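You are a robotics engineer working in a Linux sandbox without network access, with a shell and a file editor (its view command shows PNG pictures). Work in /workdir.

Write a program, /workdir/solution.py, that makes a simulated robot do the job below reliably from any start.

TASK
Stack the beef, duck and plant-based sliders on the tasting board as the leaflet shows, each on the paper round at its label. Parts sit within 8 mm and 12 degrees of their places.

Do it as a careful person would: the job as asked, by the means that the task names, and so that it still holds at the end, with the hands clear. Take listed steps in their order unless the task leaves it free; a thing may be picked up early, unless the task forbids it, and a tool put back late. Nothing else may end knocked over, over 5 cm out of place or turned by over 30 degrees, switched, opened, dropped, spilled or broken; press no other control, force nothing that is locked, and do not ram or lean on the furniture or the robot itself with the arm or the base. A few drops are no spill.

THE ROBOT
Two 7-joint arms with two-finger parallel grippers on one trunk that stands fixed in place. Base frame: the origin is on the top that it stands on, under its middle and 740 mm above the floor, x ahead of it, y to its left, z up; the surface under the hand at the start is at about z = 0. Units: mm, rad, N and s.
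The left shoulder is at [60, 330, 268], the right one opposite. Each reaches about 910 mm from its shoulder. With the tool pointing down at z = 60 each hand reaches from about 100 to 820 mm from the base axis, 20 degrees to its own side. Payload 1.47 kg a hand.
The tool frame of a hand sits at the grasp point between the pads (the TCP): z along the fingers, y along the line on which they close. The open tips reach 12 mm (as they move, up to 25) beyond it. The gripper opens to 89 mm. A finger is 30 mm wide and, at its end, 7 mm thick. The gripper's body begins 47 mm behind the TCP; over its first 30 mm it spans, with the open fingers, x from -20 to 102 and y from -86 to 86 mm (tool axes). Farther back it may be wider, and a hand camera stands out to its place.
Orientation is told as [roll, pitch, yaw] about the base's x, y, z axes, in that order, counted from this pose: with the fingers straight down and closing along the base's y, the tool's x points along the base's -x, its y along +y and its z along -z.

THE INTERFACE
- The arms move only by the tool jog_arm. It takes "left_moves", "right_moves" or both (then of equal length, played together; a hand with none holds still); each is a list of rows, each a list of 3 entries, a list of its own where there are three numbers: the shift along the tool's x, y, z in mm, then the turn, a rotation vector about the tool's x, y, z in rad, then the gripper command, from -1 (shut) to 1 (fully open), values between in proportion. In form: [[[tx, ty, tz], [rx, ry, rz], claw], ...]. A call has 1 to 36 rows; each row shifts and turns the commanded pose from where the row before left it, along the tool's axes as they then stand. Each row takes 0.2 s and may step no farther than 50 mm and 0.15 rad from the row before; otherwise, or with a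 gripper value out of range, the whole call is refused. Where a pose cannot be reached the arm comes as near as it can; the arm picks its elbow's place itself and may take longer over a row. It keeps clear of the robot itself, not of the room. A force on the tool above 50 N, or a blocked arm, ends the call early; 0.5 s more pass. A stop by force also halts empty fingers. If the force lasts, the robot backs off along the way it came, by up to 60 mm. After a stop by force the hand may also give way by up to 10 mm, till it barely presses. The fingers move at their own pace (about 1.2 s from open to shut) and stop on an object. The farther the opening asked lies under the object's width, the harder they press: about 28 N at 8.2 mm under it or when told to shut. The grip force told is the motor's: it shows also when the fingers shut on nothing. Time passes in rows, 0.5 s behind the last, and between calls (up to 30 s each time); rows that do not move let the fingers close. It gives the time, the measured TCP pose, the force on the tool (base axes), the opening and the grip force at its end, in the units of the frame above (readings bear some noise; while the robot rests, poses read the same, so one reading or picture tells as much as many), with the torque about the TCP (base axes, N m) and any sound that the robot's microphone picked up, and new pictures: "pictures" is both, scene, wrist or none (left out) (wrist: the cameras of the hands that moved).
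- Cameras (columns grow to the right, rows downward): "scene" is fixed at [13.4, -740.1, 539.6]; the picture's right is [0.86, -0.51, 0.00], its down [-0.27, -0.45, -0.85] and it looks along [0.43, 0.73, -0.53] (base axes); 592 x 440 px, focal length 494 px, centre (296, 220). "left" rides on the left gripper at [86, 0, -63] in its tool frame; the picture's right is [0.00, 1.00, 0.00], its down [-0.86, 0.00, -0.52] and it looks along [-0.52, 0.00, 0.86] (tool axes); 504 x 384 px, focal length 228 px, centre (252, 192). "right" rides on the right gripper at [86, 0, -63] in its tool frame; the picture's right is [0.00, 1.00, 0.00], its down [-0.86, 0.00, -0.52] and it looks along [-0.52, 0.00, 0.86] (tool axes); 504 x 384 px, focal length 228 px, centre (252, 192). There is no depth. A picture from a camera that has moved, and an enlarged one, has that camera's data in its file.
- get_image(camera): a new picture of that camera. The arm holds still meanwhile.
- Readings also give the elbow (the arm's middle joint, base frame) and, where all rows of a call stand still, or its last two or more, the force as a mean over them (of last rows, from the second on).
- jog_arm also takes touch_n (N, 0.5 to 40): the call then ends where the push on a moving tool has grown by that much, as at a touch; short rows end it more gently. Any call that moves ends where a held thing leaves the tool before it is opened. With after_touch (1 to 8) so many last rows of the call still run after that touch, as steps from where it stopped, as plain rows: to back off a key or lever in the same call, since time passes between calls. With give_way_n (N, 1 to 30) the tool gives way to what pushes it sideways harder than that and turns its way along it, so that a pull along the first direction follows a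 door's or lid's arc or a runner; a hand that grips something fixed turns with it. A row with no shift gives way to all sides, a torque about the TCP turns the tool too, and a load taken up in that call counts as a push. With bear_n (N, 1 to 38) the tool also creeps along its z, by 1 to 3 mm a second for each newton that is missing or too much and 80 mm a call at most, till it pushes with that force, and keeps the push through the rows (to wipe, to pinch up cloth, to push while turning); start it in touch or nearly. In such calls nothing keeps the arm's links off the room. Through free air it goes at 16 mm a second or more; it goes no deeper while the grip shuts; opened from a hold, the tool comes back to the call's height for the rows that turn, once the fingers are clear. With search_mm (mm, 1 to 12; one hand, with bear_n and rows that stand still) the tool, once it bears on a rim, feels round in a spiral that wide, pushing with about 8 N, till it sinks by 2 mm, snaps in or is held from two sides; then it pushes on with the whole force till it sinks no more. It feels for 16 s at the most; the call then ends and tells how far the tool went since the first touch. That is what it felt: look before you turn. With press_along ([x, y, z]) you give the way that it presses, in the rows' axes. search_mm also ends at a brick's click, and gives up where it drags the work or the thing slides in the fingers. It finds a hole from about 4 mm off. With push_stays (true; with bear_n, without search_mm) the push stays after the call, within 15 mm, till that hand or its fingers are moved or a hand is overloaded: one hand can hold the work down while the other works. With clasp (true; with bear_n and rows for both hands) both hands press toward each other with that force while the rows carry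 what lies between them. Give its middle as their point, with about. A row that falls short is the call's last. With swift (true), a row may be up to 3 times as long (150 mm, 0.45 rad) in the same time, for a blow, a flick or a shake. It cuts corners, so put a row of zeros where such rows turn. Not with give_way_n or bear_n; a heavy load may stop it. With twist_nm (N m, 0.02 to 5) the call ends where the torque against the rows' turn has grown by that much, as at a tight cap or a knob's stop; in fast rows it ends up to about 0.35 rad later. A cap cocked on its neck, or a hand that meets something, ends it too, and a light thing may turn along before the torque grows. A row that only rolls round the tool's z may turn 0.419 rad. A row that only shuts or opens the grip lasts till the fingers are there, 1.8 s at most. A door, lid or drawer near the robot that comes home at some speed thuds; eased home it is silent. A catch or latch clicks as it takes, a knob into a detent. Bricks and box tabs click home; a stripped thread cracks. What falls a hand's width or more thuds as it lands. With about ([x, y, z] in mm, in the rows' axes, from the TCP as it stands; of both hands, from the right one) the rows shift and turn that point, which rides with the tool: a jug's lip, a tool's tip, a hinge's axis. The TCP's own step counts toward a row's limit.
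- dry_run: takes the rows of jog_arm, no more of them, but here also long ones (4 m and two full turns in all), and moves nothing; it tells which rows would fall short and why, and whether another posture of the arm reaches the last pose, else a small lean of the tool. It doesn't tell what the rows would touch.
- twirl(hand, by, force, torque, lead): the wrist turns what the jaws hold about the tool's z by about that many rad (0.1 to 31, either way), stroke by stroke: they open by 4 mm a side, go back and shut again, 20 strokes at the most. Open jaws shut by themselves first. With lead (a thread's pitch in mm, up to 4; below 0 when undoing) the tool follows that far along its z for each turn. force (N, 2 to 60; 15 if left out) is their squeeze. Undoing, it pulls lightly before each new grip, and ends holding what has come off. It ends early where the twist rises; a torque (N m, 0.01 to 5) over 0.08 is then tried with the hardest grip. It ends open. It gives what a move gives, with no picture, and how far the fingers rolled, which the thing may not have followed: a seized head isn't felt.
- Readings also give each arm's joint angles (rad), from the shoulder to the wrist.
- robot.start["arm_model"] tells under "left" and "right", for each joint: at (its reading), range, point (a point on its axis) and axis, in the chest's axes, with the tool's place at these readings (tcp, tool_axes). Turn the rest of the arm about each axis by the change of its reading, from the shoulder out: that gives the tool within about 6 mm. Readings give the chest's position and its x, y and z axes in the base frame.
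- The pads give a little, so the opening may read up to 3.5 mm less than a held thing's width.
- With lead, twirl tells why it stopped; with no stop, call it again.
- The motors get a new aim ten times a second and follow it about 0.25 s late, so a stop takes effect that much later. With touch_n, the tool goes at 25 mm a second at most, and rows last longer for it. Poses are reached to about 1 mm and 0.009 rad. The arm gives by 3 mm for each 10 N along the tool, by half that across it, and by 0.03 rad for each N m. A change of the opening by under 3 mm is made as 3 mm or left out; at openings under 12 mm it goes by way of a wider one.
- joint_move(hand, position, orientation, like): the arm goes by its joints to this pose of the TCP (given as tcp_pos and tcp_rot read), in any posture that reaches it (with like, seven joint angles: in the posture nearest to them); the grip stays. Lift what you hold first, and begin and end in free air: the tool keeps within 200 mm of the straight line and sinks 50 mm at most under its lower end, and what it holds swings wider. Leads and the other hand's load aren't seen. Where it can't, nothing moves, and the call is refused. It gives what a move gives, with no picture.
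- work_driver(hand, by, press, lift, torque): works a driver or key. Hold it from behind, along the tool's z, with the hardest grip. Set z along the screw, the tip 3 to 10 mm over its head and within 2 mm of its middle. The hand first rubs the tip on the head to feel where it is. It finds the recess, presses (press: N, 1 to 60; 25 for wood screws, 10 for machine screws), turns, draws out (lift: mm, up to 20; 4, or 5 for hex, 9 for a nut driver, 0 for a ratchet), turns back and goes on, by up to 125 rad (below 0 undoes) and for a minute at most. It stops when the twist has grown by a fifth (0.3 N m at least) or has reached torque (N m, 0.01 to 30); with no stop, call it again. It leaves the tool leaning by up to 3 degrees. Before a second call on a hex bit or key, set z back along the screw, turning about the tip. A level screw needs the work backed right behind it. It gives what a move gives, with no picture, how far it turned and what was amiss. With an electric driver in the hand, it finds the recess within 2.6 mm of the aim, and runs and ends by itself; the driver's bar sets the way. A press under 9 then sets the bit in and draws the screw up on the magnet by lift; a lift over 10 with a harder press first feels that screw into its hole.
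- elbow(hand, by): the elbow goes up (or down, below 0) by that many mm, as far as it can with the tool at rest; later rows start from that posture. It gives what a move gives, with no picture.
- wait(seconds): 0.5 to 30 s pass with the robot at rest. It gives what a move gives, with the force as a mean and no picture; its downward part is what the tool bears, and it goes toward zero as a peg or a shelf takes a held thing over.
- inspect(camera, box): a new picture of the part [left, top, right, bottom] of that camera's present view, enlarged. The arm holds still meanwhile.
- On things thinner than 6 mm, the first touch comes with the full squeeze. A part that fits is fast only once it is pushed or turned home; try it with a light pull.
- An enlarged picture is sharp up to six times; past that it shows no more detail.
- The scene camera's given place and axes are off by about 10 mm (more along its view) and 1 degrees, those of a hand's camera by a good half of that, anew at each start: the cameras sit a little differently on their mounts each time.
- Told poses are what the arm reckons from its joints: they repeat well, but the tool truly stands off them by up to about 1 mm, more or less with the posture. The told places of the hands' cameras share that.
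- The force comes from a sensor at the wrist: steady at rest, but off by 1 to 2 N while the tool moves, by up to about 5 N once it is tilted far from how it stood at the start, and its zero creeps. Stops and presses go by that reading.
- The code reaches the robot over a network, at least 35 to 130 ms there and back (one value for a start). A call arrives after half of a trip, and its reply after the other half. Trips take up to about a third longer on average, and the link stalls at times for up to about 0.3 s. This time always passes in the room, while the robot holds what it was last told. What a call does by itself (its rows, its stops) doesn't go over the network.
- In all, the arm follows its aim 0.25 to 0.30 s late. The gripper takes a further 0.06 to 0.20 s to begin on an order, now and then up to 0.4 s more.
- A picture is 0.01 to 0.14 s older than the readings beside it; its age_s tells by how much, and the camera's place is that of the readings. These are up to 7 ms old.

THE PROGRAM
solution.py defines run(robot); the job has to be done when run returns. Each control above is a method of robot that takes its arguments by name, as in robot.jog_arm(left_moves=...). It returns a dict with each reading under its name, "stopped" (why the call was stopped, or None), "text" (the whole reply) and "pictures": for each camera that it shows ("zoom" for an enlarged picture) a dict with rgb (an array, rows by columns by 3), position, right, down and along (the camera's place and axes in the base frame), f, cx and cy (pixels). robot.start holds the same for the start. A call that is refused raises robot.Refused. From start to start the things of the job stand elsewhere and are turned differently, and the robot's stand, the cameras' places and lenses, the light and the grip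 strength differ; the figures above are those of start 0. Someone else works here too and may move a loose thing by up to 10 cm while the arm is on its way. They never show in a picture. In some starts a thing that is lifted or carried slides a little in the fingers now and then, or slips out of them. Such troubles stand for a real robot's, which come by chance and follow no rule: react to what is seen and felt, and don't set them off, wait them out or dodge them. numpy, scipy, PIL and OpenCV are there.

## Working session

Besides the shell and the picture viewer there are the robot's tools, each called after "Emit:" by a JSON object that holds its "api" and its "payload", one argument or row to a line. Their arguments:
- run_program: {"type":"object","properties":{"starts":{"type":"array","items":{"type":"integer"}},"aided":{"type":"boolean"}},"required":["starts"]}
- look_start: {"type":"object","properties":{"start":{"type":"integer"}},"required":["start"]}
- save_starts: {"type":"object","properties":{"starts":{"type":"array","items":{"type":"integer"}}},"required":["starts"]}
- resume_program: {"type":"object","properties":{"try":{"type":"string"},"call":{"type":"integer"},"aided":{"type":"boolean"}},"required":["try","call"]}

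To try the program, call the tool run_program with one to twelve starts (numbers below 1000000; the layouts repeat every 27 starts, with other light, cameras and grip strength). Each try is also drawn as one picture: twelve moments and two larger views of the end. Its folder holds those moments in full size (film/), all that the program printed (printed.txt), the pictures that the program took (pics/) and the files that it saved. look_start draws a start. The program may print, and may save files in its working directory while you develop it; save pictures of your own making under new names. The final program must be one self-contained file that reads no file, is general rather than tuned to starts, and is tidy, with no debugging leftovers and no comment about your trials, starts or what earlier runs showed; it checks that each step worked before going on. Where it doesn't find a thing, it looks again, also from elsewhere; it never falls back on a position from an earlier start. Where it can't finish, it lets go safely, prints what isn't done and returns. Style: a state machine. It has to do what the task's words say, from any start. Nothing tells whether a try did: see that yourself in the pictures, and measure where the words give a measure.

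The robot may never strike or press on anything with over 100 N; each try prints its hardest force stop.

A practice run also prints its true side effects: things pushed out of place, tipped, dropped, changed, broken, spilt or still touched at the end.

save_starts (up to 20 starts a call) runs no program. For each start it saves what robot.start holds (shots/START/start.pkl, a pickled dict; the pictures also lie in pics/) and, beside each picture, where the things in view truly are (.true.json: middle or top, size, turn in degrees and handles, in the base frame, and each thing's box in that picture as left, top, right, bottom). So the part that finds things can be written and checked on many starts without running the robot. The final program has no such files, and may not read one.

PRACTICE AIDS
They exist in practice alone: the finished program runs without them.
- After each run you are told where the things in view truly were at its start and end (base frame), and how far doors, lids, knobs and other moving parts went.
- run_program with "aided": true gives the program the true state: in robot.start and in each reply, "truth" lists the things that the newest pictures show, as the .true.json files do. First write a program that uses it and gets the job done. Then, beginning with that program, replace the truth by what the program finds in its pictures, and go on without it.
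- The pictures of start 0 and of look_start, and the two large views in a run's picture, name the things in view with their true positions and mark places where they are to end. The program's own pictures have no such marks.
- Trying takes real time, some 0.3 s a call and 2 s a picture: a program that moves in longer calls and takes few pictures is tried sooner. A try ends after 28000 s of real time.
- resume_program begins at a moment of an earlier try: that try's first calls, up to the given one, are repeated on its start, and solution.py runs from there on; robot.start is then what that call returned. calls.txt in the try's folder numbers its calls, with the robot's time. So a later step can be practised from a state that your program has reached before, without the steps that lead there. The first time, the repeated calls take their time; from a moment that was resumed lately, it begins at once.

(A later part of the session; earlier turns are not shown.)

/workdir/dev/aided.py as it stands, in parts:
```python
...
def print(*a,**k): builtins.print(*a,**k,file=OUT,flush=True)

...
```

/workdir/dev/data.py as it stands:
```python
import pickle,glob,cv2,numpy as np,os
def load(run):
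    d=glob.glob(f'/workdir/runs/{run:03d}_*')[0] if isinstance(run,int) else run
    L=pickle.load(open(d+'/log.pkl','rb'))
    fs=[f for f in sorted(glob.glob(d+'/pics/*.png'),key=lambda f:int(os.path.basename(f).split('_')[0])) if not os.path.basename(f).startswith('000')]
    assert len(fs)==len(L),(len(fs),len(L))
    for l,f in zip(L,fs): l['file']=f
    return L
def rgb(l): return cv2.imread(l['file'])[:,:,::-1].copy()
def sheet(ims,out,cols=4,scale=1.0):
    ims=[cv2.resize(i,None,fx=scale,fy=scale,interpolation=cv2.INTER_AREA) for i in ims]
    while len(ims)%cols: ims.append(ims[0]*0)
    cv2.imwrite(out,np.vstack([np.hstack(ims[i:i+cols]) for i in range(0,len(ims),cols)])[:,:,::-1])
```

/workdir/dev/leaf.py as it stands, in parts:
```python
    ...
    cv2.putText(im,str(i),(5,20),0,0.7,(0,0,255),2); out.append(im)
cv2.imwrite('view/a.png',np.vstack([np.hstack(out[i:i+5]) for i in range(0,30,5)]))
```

```bash
cd /workdir; for d in $(ls -d runs/*|tail -10); do echo $d; grep -E "STOP|SHORT|MOVED|LOST|BLOCKED|none|gone" $d/out.txt | sed 's/.size.: \[[^]]*\],//; s/.box.: \[[^]]*\]//' | cut -c1-330; done
```

```text
runs/013_start14
runs/013_start16
   STOP [ 381.9 -320.    26.7] stopped in row 1 (right hand): the held thing left the tool; the commanded pose is now the measured one []
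tomato 2 c0.1 lean 0 rho 3.4 3.6 sq -32 floor 3.8 [(5.0, 5.9, 4.5)] t 199.4    STOP [ 329.4 -214.1   39.7] stopped in row 1 (right hand): the held thing left the tool; the commanded pose is now the measured one []
   LOST ({'name': 'tomato slice', 'centre': [328.0, -214.0, 9.0],  'yaw': -110.0, 'tilt': 0, 'foot_top_z': [4.0, 14.0]}, array([ -1.00710255,  -1.3443874 , 140.79399265]))
   BLOCKED pickle 14.507291657206817 {'name': 'pickle slice', 'centre': [196.0, -350.0, 9.0],  'yaw': -108.0, 'tilt': 0, 'foot_top_z': [4.0, 13.0]}
   SHORT clock: 357.6
   BLOCKED pickle 16.407291657206816 {'name': 'pickle slice', 'centre': [196.0, -350.0, 9.0],  'yaw': -108.0, 'tilt': 0, 'foot_top_z': [4.0, 13.0]}
   SHORT clock: 366.2
   BLOCKED pickle 17.60729165720682 {'name': 'pickle slice', 'centre': [196.0, -350.0, 9.0],  'yaw': -108.0, 'tilt': 0, 'foot_top_z': [4.0, 13.0]}
   BLOCKED pickle 13.107291657206819 {'name': 'pickle slice', 'centre': [196.0, -350.0, 9.0],  'yaw': -108.0, 'tilt': 0, 'foot_top_z': [4.0, 13.0]}
runs/013_start2
   MOVED tomato [ 317. -221.] {'name': 'tomato slice', 'centre': [299.0, -251.0, 9.0],  'yaw': -89.0, 'tilt': 0, 'foot_top_z': [4.0, 14.0]}
   BLOCKED tomato 12.333333333333336 {'name': 'tomato slice', 'centre': [299.0, -251.0, 9.0],  'yaw': -89.0, 'tilt': 0, 'foot_top_z': [4.0, 14.0]}
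   BLOCKED tomato 12.433333333333337 {'name': 'tomato slice', 'centre': [299.0, -251.0, 9.0],  'yaw': -89.0, 'tilt': 0, 'foot_top_z': [4.0, 14.0]}
   BLOCKED tomato 12.433333333333337 {'name': 'tomato slice', 'centre': [299.0, -251.0, 9.0],  'yaw': -89.0, 'tilt': 0, 'foot_top_z': [4.0, 14.0]}
   BLOCKED tomato 12.233333333333334 {'name': 'tomato slice', 'centre': [299.0, -251.0, 9.0],  'yaw': -89.0, 'tilt': 0, 'foot_top_z': [4.0, 14.0]}
   BLOCKED tomato 12.833333333333336 {'name': 'tomato slice', 'centre': [299.0, -251.0, 9.0],  'yaw': -89.0, 'tilt': 0, 'foot_top_z': [4.0, 14.0]}
   BLOCKED tomato 12.933333333333337 {'name': 'tomato slice', 'centre': [299.0, -251.0, 9.0],  'yaw': -89.0, 'tilt': 0, 'foot_top_z': [4.0, 14.0]}
   BLOCKED tomato 12.633333333333333 {'name': 'tomato slice', 'centre': [299.0, -251.0, 9.0],  'yaw': -89.0, 'tilt': 0, 'foot_top_z': [4.0, 14.0]}
   BLOCKED tomato 12.633333333333333 {'name': 'tomato slice', 'centre': [299.0, -251.0, 9.0],  'yaw': -89.0, 'tilt': 0, 'foot_top_z': [4.0, 14.0]}
   BLOCKED onion 13.477777777777778 {'name': 'red onion slice', 'centre': [316.0, -307.0, 9.0],  'yaw': -90.0, 'tilt': 0, 'foot_top_z': [4.0, 13.0]}
   BLOCKED onion 12.777777777777775 {'name': 'red onion slice', 'centre': [316.0, -307.0, 9.0],  'yaw': -90.0, 'tilt': 0, 'foot_top_z': [4.0, 13.0]}
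   BLOCKED onion 13.477777777777778 {'name': 'red onion slice', 'centre': [316.0, -307.0, 9.0],  'yaw': -90.0, 'tilt': 0, 'foot_top_z': [4.0, 13.0]}
runs/013_start21
cheddar 0 c0.6 lean 0 rho 3.4 3.6 sq -1 floor 3.8 [(1.1, 0.0, 2.4)] t 141.4 hand [ 0. -0. 17.] [-1.  0. 18.] 0 ff 2.1    SHORT clock: 152.3
pickle 0 c0.2 lean 0 rho 3.2 3.0 sq -36 floor 4.0 [(4.5, 3.6, 1.9)] t 272.1 hand [-0. -0. 21.] [-0.  0. 21.] 1 ff 2.1    SHORT clock: 278.9
   SHORT clock: 283.5
   SHORT clock: 285.0
   MOVED crown [293. 459.] {'name': 'sesame slider crown', 'centre': [230.0, 480.0, 18.0],  'yaw': -107.0, 'tilt': 0, 'foot_top_z': [4.0, 32.0]}
   STOP [316.5 539.3  26.1] stopped in row 1 (left hand): the held thing left the tool; the commanded pose is now the measured one []
runs/013_start25
   MOVED cheddar [ 181. -250.] {'name': 'cheddar beef patty', 'centre': [215.0, -254.0, 10.0],  'yaw': -85.0, 'tilt': 0, 'foot_top_z': [4.0, 15.0]}
   MOVED cheddar [ 215. -254.] {'name': 'cheddar beef patty', 'centre': [236.0, -256.0, 10.0],  'yaw': -84.0, 'tilt': 0, 'foot_top_z': [4.0, 15.0]}
cheddar 0 c0.3 lean 0 rho 3.6 4.2 sq 0 floor 4.0 [(1.1, 0.1, 8.2)] t 266.9    STOP [ 280.8 -411.4   37.5] stopped in row 1 (right hand): the held thing left the tool; the commanded pose is now the measured one []
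   LOST ({'name': 'cheddar beef patty', 'centre': [282.0, -414.0, 10.0],  'yaw': -85.0, 'tilt': 0, 'foot_top_z': [4.0, 15.0]}, array([ -0.25592861,   2.55852012, 140.50995863]))
runs/013_start35
runs/013_start39
tomato 2 c0.1 lean 0 rho 3.0 2.3 sq -30 floor 4.1 [(5.0, 4.4, 4.3)] t 187.2    STOP [264.6  27.1  39.4] stopped in row 1 (right hand): the held thing left the tool; the commanded pose is now the measured one []
   LOST ({'name': 'tomato slice', 'centre': [265.0, 28.0, 9.0],  'yaw': -102.0, 'tilt': 0, 'foot_top_z': [4.0, 14.0]}, array([ 7.42157829e-02, -4.96619832e-01,  1.41603418e+02]))
plant 2 c0.1 lean 0 rho 2.9 2.3 sq -25 floor 3.7 [(3.0, 2.1, 3.6)] t 270.9    SHORT clock: 274.0
   SHORT clock: 328.2
   SHORT clock: 329.6
   BLOCKED pickle 42.06666666666667 {'name': 'pickle slice', 'centre': [152.0, -125.0, 9.0],  'yaw': -100.0, 'tilt': 0, 'foot_top_z': [4.0, 13.0]}
   SHORT clock: 332.5
   SHORT clock: 333.4
   SHORT clock: 334.6
   BLOCKED pickle 45.96666666666666 {'name': 'pickle slice', 'centre': [152.0, -125.0, 9.0],  'yaw': -100.0, 'tilt': 0, 'foot_top_z': [4.0, 13.0]}
   SHORT clock: 338.4
   SHORT clock: 339.8
   BLOCKED pickle 43.06666666666667 {'name': 'pickle slice', 'centre': [152.0, -125.0, 9.0],  'yaw': -100.0, 'tilt': 0, 'foot_top_z': [4.0, 13.0]}
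   SHORT clock: 343.5
   SHORT clock: 344.9
   BLOCKED pickle 43.56666666666667 {'name': 'pickle slice', 'centre': [152.0, -125.0, 9.0],  'yaw': -100.0, 'tilt': 0, 'foot_top_z': [4.0, 13.0]}
runs/013_start4
   SHORT clock: 24.4
heel 2 c0.2 lean 0 rho 3.3 4.3 sq -44 floor 3.7 [(6.0, 5.3, 2.3)] t 91.0    SHORT clock: 96.2
hand [-1.  0. 17.] [-0.  0. 17.] 1 ff 1.9    SHORT clock: 97.2
   SHORT clock: 103.1
   SHORT clock: 104.1
   SHORT clock: 139.6
   BLOCKED cheddar 43.73619647039514 {'name': 'cheddar beef patty', 'centre': [163.0, -455.0, 10.0],  'yaw': -93.0, 'tilt': 0, 'foot_top_z': [4.0, 15.0]}
   SHORT clock: 147.6
   BLOCKED cheddar 45.33619647039514 {'name': 'cheddar beef patty', 'centre': [163.0, -455.0, 10.0],  'yaw': -93.0, 'tilt': 0, 'foot_top_z': [4.0, 15.0]}
   SHORT clock: 155.7
   BLOCKED cheddar 44.73619647039514 {'name': 'cheddar beef patty', 'centre': [163.0, -455.0, 10.0],  'yaw': -93.0, 'tilt': 0, 'foot_top_z': [4.0, 15.0]}
   SHORT clock: 163.8
   BLOCKED cheddar 46.23619647039514 {'name': 'cheddar beef patty', 'centre': [163.0, -455.0, 10.0],  'yaw': -93.0, 'tilt': 0, 'foot_top_z': [4.0, 15.0]}
   MOVED onion [ 244. -545.] {'name': 'red onion slice', 'centre': [297.0, -541.0, 9.0],  'yaw': -94.0, 'tilt': 0, 'foot_top_z': [4.0, 13.0]}
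   MOVED onion [ 297. -541.] {'name': 'red onion slice', 'centre': [303.0, -541.0, 9.0],  'yaw': -94.0, 'tilt': 0, 'foot_top_z': [4.0, 13.0]}
runs/013_start5
plant 2 c0.4 lean 0 rho 3.6 4.6 sq -13 floor 4.0 [(3.0, 2.2, 4.2)] t 223.2    STOP [181.9 -54.1  38.2] stopped in row 1 (right hand): the held thing left the tool; the commanded pose is now the measured one []
   LOST ({'name': 'plain plant-based patty', 'centre': [181.0, -52.0, 11.0],  'yaw': -76.0, 'tilt': 0, 'foot_top_z': [4.0, 18.0]}, array([  1.43138075,  -0.60402533, 138.51222438]))
tomato 1 c0.1 lean 0 rho 3.1 2.2 sq 22 floor 3.9 [(5.0, 4.5, 1.2)] t 261.8    STOP [336.3  89.2  95.3] stopped in row 9 (right hand): the held thing left the tool; the commanded pose is now the measured one []
   LOST ({'name': 'tomato slice', 'centre': [384.0, 97.0, 14.0],  'yaw': -75.0, 'tilt': 24, 'foot_top_z': [-1.0, 29.0]}, array([ 46.5371849 ,  12.76562202, 136.468089  ]))
   BLOCKED tomato 10.633333333333333 {'name': 'tomato slice', 'centre': [384.0, 97.0, 14.0],  'yaw': -75.0, 'tilt': 24, 'foot_top_z': [-1.0, 29.0]}
   BLOCKED tomato 10.733333333333334 {'name': 'tomato slice', 'centre': [384.0, 97.0, 14.0],  'yaw': -75.0, 'tilt': 24, 'foot_top_z': [-1.0, 29.0]}
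   BLOCKED tomato 10.533333333333335 {'name': 'tomato slice', 'centre': [384.0, 97.0, 14.0],  'yaw': -75.0, 'tilt': 24, 'foot_top_z': [-1.0, 29.0]}
   MOVED crown [419. 576.] {'name': 'sesame slider crown', 'centre': [368.0, 557.0, 18.0],  'yaw': -112.0, 'tilt': 0, 'foot_top_z': [4.0, 32.0]}
   MOVED crown [368. 557.] {'name': 'sesame slider crown', 'centre': [336.0, 545.0, 18.0],  'yaw': -112.0, 'tilt': 0, 'foot_top_z': [4.0, 32.0]}
runs/013_start9
onion 1 c0.0 lean 0 rho 3.4 3.3 sq 28 floor 4.0 [(2.2, 1.5, 1.4), (2.9, -6.8, 2.2)] t 343.2    STOP [ 277.9 -299.5  102.7] stopped in row 5 (right hand): the held thing left the tool; the commanded pose is now the measured one []
   LOST ({'name': 'red onion slice', 'centre': [277.0, -288.0, 9.0],  'yaw': -94.0, 'tilt': 0, 'foot_top_z': [4.0, 13.0]}, array([  3.64061429, -10.83332155, 141.31569294]))
```

```bash
cd /workdir; for s in 16 21 39 4; do echo == $s; grep -h -E "fell|short" runs/013_start$s/out.txt | cut -c1-260 | sort | uniq -c | sort -rn | head -5; done; echo; grep -A1 "STOP \[ 381" runs/013_start16/out.txt | cut -c1-250;  grep -A1 "STOP \[316" runs/013_start21/out.txt | cut -c1-250; grep -A8 "SHORT clock: 328.2" runs/013_start39/out.txt | tail -3; grep -A18 "SHORT clock: 139.6" runs/013_start4/out.txt | grep -E "right_(tcp|joint|elbow)"; grep -A18 "SHORT clock: 357.6" runs/013_start16/out.txt | grep -E "right_(tcp|joint|elbow)"; echo; cat runs/013_start*/out.txt runs/012*/printed.txt | grep -oE "^[a-z]+ [012] c.*\] t" | awk '{k=$1; sub(/.*\[/,""); sub(/\] t/,""); a[k]=a[k] " |" $0} END{for(k in a) print k, a[k]}' | sed 's/, /,/g' | cut -c1-700
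```

```text
== 16
      1 right hand out of reach, approached as far as the arm can: row 2 (row 2: the arm would meet the robot's body; short by 6.0 mm and 0.0 rad)
      1 right hand out of reach, approached as far as the arm can: row 2 (row 2: the arm would meet the robot's body; short by 16.0 mm and 0.0 rad)
== 21
      1 right hand out of reach, approached as far as the arm can: row 3 (row 3: the arm is stretched; short by 7.0 mm and 0.0 rad)
      1 right hand out of reach, approached as far as the arm can: row 1 (row 1: the arm is stretched; short by 7.0 mm and 0.0 rad)
      1 right hand out of reach, approached as far as the arm can: row 1 (row 1: the arm is stretched; short by 3.0 mm and 0.0 rad)
      1 right hand out of reach, approached as far as the arm can: row 1 (row 1: the arm is stretched; short by 13.0 mm and 0.0 rad)
== 39
      3 right hand out of reach, approached as far as the arm can: row 4 (row 4: joint 1, 2 at its end (1 is at the shoulder); short by 4.0 mm and 0.0 rad)
      2 right hand out of reach, approached as far as the arm can: row 1 (row 1: joint 1, 2 at its end (1 is at the shoulder); short by 17.0 mm and 0.0 rad)
      1 right hand out of reach, approached as far as the arm can: row 6 (row 6: joint 1, 2 at its end (1 is at the shoulder); short by 5.0 mm and 0.0 rad)
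      1 right hand out of reach, approached as far as the arm can: row 4 (row 4: the arm would meet the robot's body; short by 20.0 mm and 0.035 rad)
      1 right hand out of reach, approached as far as the arm can: row 3 (row 3: joint 1, 2 at its end (1 is at the shoulder); short by 4.0 mm and 0.0 rad)
== 4
      2 right hand out of reach, approached as far as the arm can: row 1 (row 1: the arm would meet the robot's body; short by 11.0 mm and 0.0 rad)
      1 right hand out of reach, approached as far as the arm can: row 1 (row 1: the arm would meet the robot's body; short by 13.0 mm and 0.0 rad)
      1 right hand out of reach, approached as far as the arm can: row 1 (row 1: the arm would meet the robot's body; short by 12.0 mm and 0.0 rad)
      1 left hand out of reach, approached as far as the arm can: row 16 (row 16: the arm would meet the other arm; short by 7.0 mm and 0.0 rad)
      1 left hand out of reach, approached as far as the arm can: row 13 (row 13: the arm would meet the other arm; short by 30.0 mm and 0.0 rad)

   STOP [ 381.9 -320.    26.7] stopped in row 1 (right hand): the held thing left the tool; the commanded pose is now the measured one []
duck 1 c0.2 lean 0 rho 4.2 3.6 sq -7 floor 4.7 [(2.5, 1.5, 2.3)] t 177.6 hand [ 0.  0. 16.] [ 0.  0. 16.] 0 ff 1.6 err [ 0. -0.] [32.0, 45.0] tilt 0 dyaw 1
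   STOP [316.5 539.3  26.1] stopped in row 1 (left hand): the held thing left the tool; the commanded pose is now the measured one []
crown 1 c0.3 lean 0 rho 2.6 2.5 sq 26 floor 4.6 [(4.5, 2.4, 3.6)] t 373.0 hand [2. 0. 9.] [ 2. -0.  8.] 0 ff 3.1 touch at 0.2 err [ 0. -1.] [64.0, 92.0] tilt 0 dyaw 9
left_finger_force: 0.1
left_joint angles: [0.508, -1.426, -0.885, 2.449, -0.927, 1.864, -0.773]
left_elbow: [-169.2, 503.9, 343.1]
right_tcp_pos: [162.8, -455.4, 66.0]
right_tcp_rot: [0.001, -0.14, 1.833]
right_joint angles: [-1.194, -0.857, 0.394, 3.161, 0.415, 0.977, 0.096]
right_elbow: [9.0, -145.9, 497.0]
right_tcp_pos: [197.3, -349.5, 58.5]
right_tcp_rot: [-0.004, -0.232, 3.054]
right_joint angles: [2.494, 0.934, -2.363, 3.136, 0.644, 1.14, -0.49]
right_elbow: [-87.9, -172.1, 472.0]

crown  |63.0,91.0 |64.0,92.0 |65.0,93.0 |56.0,84.0 |64.0,92.0 |63.0,91.0 |55.0,83.0 |54.0,82.0 |63.0,91.0 |65.0,93.0 |64.0,92.0 |63.0,91.0 |63.0,91.0 |55.0,83.0 |65.0,93.0 |65.0,93.0 |64.0,92.0 |63.0,91.0 |63.0,91.0 |64.0,92.0 |56.0,84.0 |52.0,80.0 |65.0,93.0 |64.0,92.0 |65.0,93.0 |54.0,82.0 |63.0,91.0 |65.0,93.0 |64.0,92.0 |63.0,91.0 |65.0,93.0 |64.0,92.0 |63.0,91.0
plant  |42.0,56.0 |42.0,56.0 |32.0,46.0 |42.0,56.0 |42.0,56.0 |42.0,56.0 |(3.0,2.1,3.6) |42.0,56.0 |(3.0,2.2,4.2) |42.0,56.0 |42.0,56.0 |42.0,56.0
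tomato  |32.0,42.0 |45.0,55.0 |(5.0,5.9,4.5) |32.0,42.0 |45.0,55.0 |32.0,42.0 |45.0,55.0 |32.0,42.0 |45.0,55.0 |32.0,42.0 |45.0,55.0 |(5.0,4.4,4.3) |32.0,42.0 |45.0,55.0 |32.0,42.0 |45.0,55.0 |32.0,42.0 |(5.0,4.5,1.2) |32.0,42.0 |45.0,55.0 |32.0,42.0 |45.0,55.0
cheddar  |32.0,43.0 |43.0,54.0 |32.0,43.0 |43.0,54.0 |32.0,43.0 |43.0,54.0 |(1.1,0.0,2.4) |43.0,54.0 |32.0,43.0 |(1.1,0.1,8.2) |43.0,54.0 |32.0,43.0 |43.0,54.0 |32.0,43.0 |43.0,54.0 |32.0,43.0 |32.0,43.0 |43.0,54.0 |32.0,43.0 |43.0,54.0 |32.0,43.0 |43.0,54.0
onion  |55.0,64.0 |55.0,64.0 |45.0,54.0 |55.0,64.0 |0.0,9.0 |55.0,64.0 |55.0,64.0 |55.0,64.0 |45.0,54.0 |(2.2,1.5,1.4),(2.9,-6.8,2.2) |55.0,64.0 |55.0,64.0
pickle  |54.0,63.0 |56.0,65.0 |54.0,63.0 |46.0,55.0 |54.0,63.0 |(4.5,3.6,1.9) |56.0,65.0 |56.0,65.0 |54.0,63.0 |54.0,63.0 |56.0,65.0 |54.0,63.0 |43.0,52.0 |56.0,65.0 |56.0,65.0 |54.0,63.0 |54.0,63.0 |56.0,65.0 |56.0,65.0 |54.0,63.0
duck  |32.0,45.0 |32.0,45.0 |32.0,45.0 |32.0,45.0 |32.0,45.0 |32.0,45.0 |32.0,45.0 |32.0,45.0 |32.0,45.0 |32.0,45.0 |32.0,45.0
heel  |16.0,32.0 |16.0,32.0 |16.0,32.0 |16.0,32.0 |16.0,32.0 |16.0,32.0 |16.0,32.0 |16.0,32.0 |16.0,32.0 |16.0,32.0 |16.0,32.0 |16.0,32.0 |16.0,32.0 |16.0,32.0 |16.0,32.0 |16.0,32.0 |16.0,32.0 |16.0,32.0 |16.0,32.0 |16.0,32.0 |16.0,32.0 |16.0,32.0 |(6.0,5.3,2.3) |16.0,32.0 |16.0,32.0 |16.0,32.0 |16.0,32.0 |16.0,32.0 |16.0,32.0 |16.0,32.0 |16.0,32.0 |16.0,32.0 |16.0,32.0
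```

```bash
cd /workdir; grep -E "^onion" runs/013_start25/out.txt | cut -c1-250; cat runs/013_start*/out.txt runs/012*/printed.txt | grep -oE "^[a-z]+ [012] c[^[]*\[[^]]*\]" | awk '{k=$1; sub(/.*\[/,""); sub(/\]/,""); a[k]=a[k] "|" $0} END{for(k in a) print k, a[k]}' | sed 's/, /,/g; s/[()]/ /g' | cut -c1-420; cat runs/013_start*/out.txt | grep -oE "hand \[[^]]*\] \[[^]]*\] [0-9]+" | python3 -c "
import sys,re,numpy as np
for l in sys.stdin:
    v=[float(x) for x in re.findall(r'-?\d+\.?\d*',l)]
    if max(abs(v[0]),abs(v[3]),abs(v[5]-v[2]))>2 or v[6]>3: print(v)
"; python3 - <<'E'
import sys; sys.path.insert(0,'dev')
from data import *
sel=[l for l in load('runs/013_start25') if l.get('kind')=='onion'][-4:]+[l for l in load('runs/013_start5') if l.get('kind')=='tomato'][-8:-4]+[l for l in load('runs/013_start16') if l['tag']=='blocked'][:2]+[l for l in load('runs/013_start2') if l['tag']=='blocked'][:1]+[l for l in load('runs/013_start9') if l.get('kind')=='onion'][1:2]
ims=[]
for l in sel:
    im=rgb(l); cv2.putText(im,l['tag'],(5,20),0,0.7,(255,255,0),2); ims.append(im)
sheet(ims,'view/a.png',4,0.8)
E
```

```text
onion 1 c0.2 lean 0 rho 3.2 3.6 sq 0 floor 4.2 [(2.2, 1.2, 1.9)] t 323.8 hand [-0. -0. 20.] [-106.  -37.   99.] 180 ff 0.0 err [-63. -92.] [0.0, 9.0] tilt 180 dyaw 21
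crown | 4.5,2.4,5.3 | 4.5,2.8,4.1 | 4.5,3.2,2.8 | 4.5,3.5,2.1 | 4.5,2.9,4.6 | 4.5,2.5,6.2 | 4.5,3.1,3.4 | 4.5,2.4,6.0 | 4.5,2.0,4.7 | 4.5,2.4,4.4 | 4.5,2.4,3.6 | 4.5,2.0,5.4 | 4.5,2.4,5.6 | 4.5,2.4,5.8 | 4.5,2.4,5.4 | 4.5,2.4,4.7 | 4.5,3.6,2.3 | 4.5,2.4,5.7 | 4.5,2.5,7.0 | 4.5,2.5,6.7 | 4.5,2.8,4.5 | 4.5,3.0,5.3 | 4.5,2.6,7.9 | 4.5,3.4,5.4 | 4.5,2.1,6.5 | 4.5,2.1,6.3 | 4.5,2.4,6.4 | 4.5,2.0,5.4 | 4.5,2.8,5.0 | 4.5,2.
plant | 3.0,1.4,2.9 | 3.0,2.5,1.5 , 4.0,3.3,3.4 | 3.0,2.1,2.4 | 3.0,1.8,2.6 | 3.0,1.8,3.0 | 3.0,2.2,1.5 , 4.0,3.0,3.2 | 3.0,2.1,3.6 | 3.0,2.0,2.8 | 3.0,2.2,4.2 | 3.0,2.2,2.7 | 3.0,2.5,1.2 , 4.1,3.0,2.8 | 3.0,2.6,2.1 
tomato | 5.0,4.4,1.1 | 5.0,4.8,1.6 | 5.0,5.9,4.5 | 5.0,4.4,1.7 | 5.0,4.4,2.3 | 5.0,4.4,1.5 | 5.0,4.0,1.6 | 5.0,4.4,1.6 | 5.0,4.4,1.7 | 5.0,4.4,1.4 | 5.0,4.8,1.8 | 5.0,4.4,4.3 | 5.0,5.5,2.0 | 5.0,4.9,2.4 | 5.0,4.8,1.2 | 5.0,5.5,1.7 | 5.0,4.5,1.5 | 5.0,4.5,1.2 | 5.0,4.8,4.0 | 5.0,4.8,1.7 | 5.0,4.4,1.8 | 5.0,4.0,1.7 
cheddar | 1.1,1.2,0.0 , 2.0,1.2,2.0 | 1.1,0.0,2.8 | 1.1,-0.1,1.7 , 1.6,0.4,4.6 | 1.1,-0.1,2.8 | 1.1,1.2,0.0 , 2.0,1.2,1.6 , 2.5,1.2,2.3 | 1.1,0.1,2.9 | 1.1,0.0,2.4 | 1.1,0.4,1.9 | 1.1,0.1,0.6 , 1.8,0.5,3.4 | 1.1,0.1,8.2 | 1.1,0.1,1.7 | 1.1,0.0,1.8 | 1.1,0.0,2.4 | 1.1,0.3,1.6 , 1.6,0.3,5.7 | 1.1,0.3,0.9 , 1.7,0.3,3.3 | 1.1,0.6,0.0 , 2.0,1.0,1.7 , 2.5,1.8,2.3 | 1.1,0.0,1.0 , 1.7,0.3,3.3 | 1.1,0.0,1.9 | 1.1,1.2,0.1 , 2.
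onion | 2.2,1.2,2.0 | 2.2,1.3,2.4 | 2.2,1.2,0.8 , 3.2,2.0,3.5 | 2.2,1.2,2.4 | 2.2,1.2,1.9 | 2.2,1.5,1.7 | 2.2,1.2,3.4 | 2.2,1.1,1.9 | 2.2,1.6,1.3 , 3.0,4.0,21.6 | 2.2,1.5,1.4 , 2.9,-6.8,2.2 | 2.2,1.2,2.0 | 2.2,1.5,2.3 
pickle | 4.5,4.0,1.8 | 4.5,4.0,1.2 , 6.5,6.0,1.4 , 8.2,7.2,3.2 | 4.5,4.1,2.0 | 4.5,3.7,1.9 | 4.5,3.7,1.5 , 6.2,5.2,2.8 | 4.5,3.6,1.9 | 4.5,4.0,1.8 | 4.5,3.9,2.2 | 4.5,4.3,1.7 , 5.9,4.7,5.2 | 4.5,4.0,1.6 , 6.0,5.2,2.2 | 4.5,4.0,1.6 , 6.0,5.2,4.5 | 4.5,3.9,1.7 | 4.5,5.7,2.4 | 4.5,5.3,1.8 | 4.5,3.5,2.4 | 4.5,4.0,5.1 | 4.5,4.0,1.2 , 6.5,4.8,7.2 | 4.5,4.0,1.3 , 6.3,6.0,1.8 | 4.5,3.6,1.8 | 4.5,4.0,1.9 
duck | 2.5,1.2,2.0 | 2.5,1.5,2.3 | 2.5,1.8,1.0 , 3.5,2.9,2.3 | 2.5,1.2,2.0 | 2.5,1.2,2.3 | 2.5,1.2,2.3 | 2.5,1.6,2.3 | 2.5,1.7,4.3 | 2.5,1.5,2.0 | 2.5,1.2,2.3 | 2.5,1.6,2.0 
heel | 6.0,5.2,1.9 | 6.0,4.8,1.9 | 6.0,5.2,2.0 | 6.0,5.2,3.4 | 6.0,5.2,3.9 | 6.0,5.2,3.1 | 6.0,5.3,2.0 | 6.0,5.3,2.5 | 6.0,4.9,2.4 | 6.0,4.4,2.6 | 6.0,4.0,7.5 | 6.0,4.8,2.2 | 6.0,4.7,2.7 | 6.0,4.7,2.1 | 6.0,4.7,3.9 | 6.0,4.8,1.9 | 6.0,5.2,2.5 | 6.0,4.8,1.7 | 6.0,4.8,1.7 | 6.0,4.8,2.6 | 6.0,4.8,2.8 | 6.0,6.5,4.7 | 6.0,5.3,2.3 | 6.0,4.9,3.6 | 6.0,4.7,2.3 | 6.0,5.2,2.2 | 6.0,5.2,1.5 , 7.9,6.4,1.7 , 9.5,7.9,3.4 | 6.0,4.5
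[4.0, 0.0, 24.0, 4.0, -1.0, 23.0, 0.0]
[3.0, -0.0, 20.0, 3.0, 1.0, 18.0, 0.0]
[5.0, -1.0, 18.0, 5.0, -0.0, 19.0, 1.0]
[4.0, 0.0, 21.0, 4.0, -1.0, 20.0, 1.0]
[-0.0, -0.0, 20.0, -106.0, -37.0, 99.0, 180.0]
[2.0, 0.0, 21.0, 3.0, -0.0, 26.0, 2.0]
[3.0, 0.0, 20.0, 3.0, -0.0, 19.0, 0.0]
[3.0, -0.0, 18.0, 3.0, 1.0, 18.0, 0.0]
[3.0, -0.0, 20.0, 2.0, -0.0, 20.0, 0.0]
[3.0, 0.0, 25.0, 3.0, -1.0, 25.0, 0.0]
```

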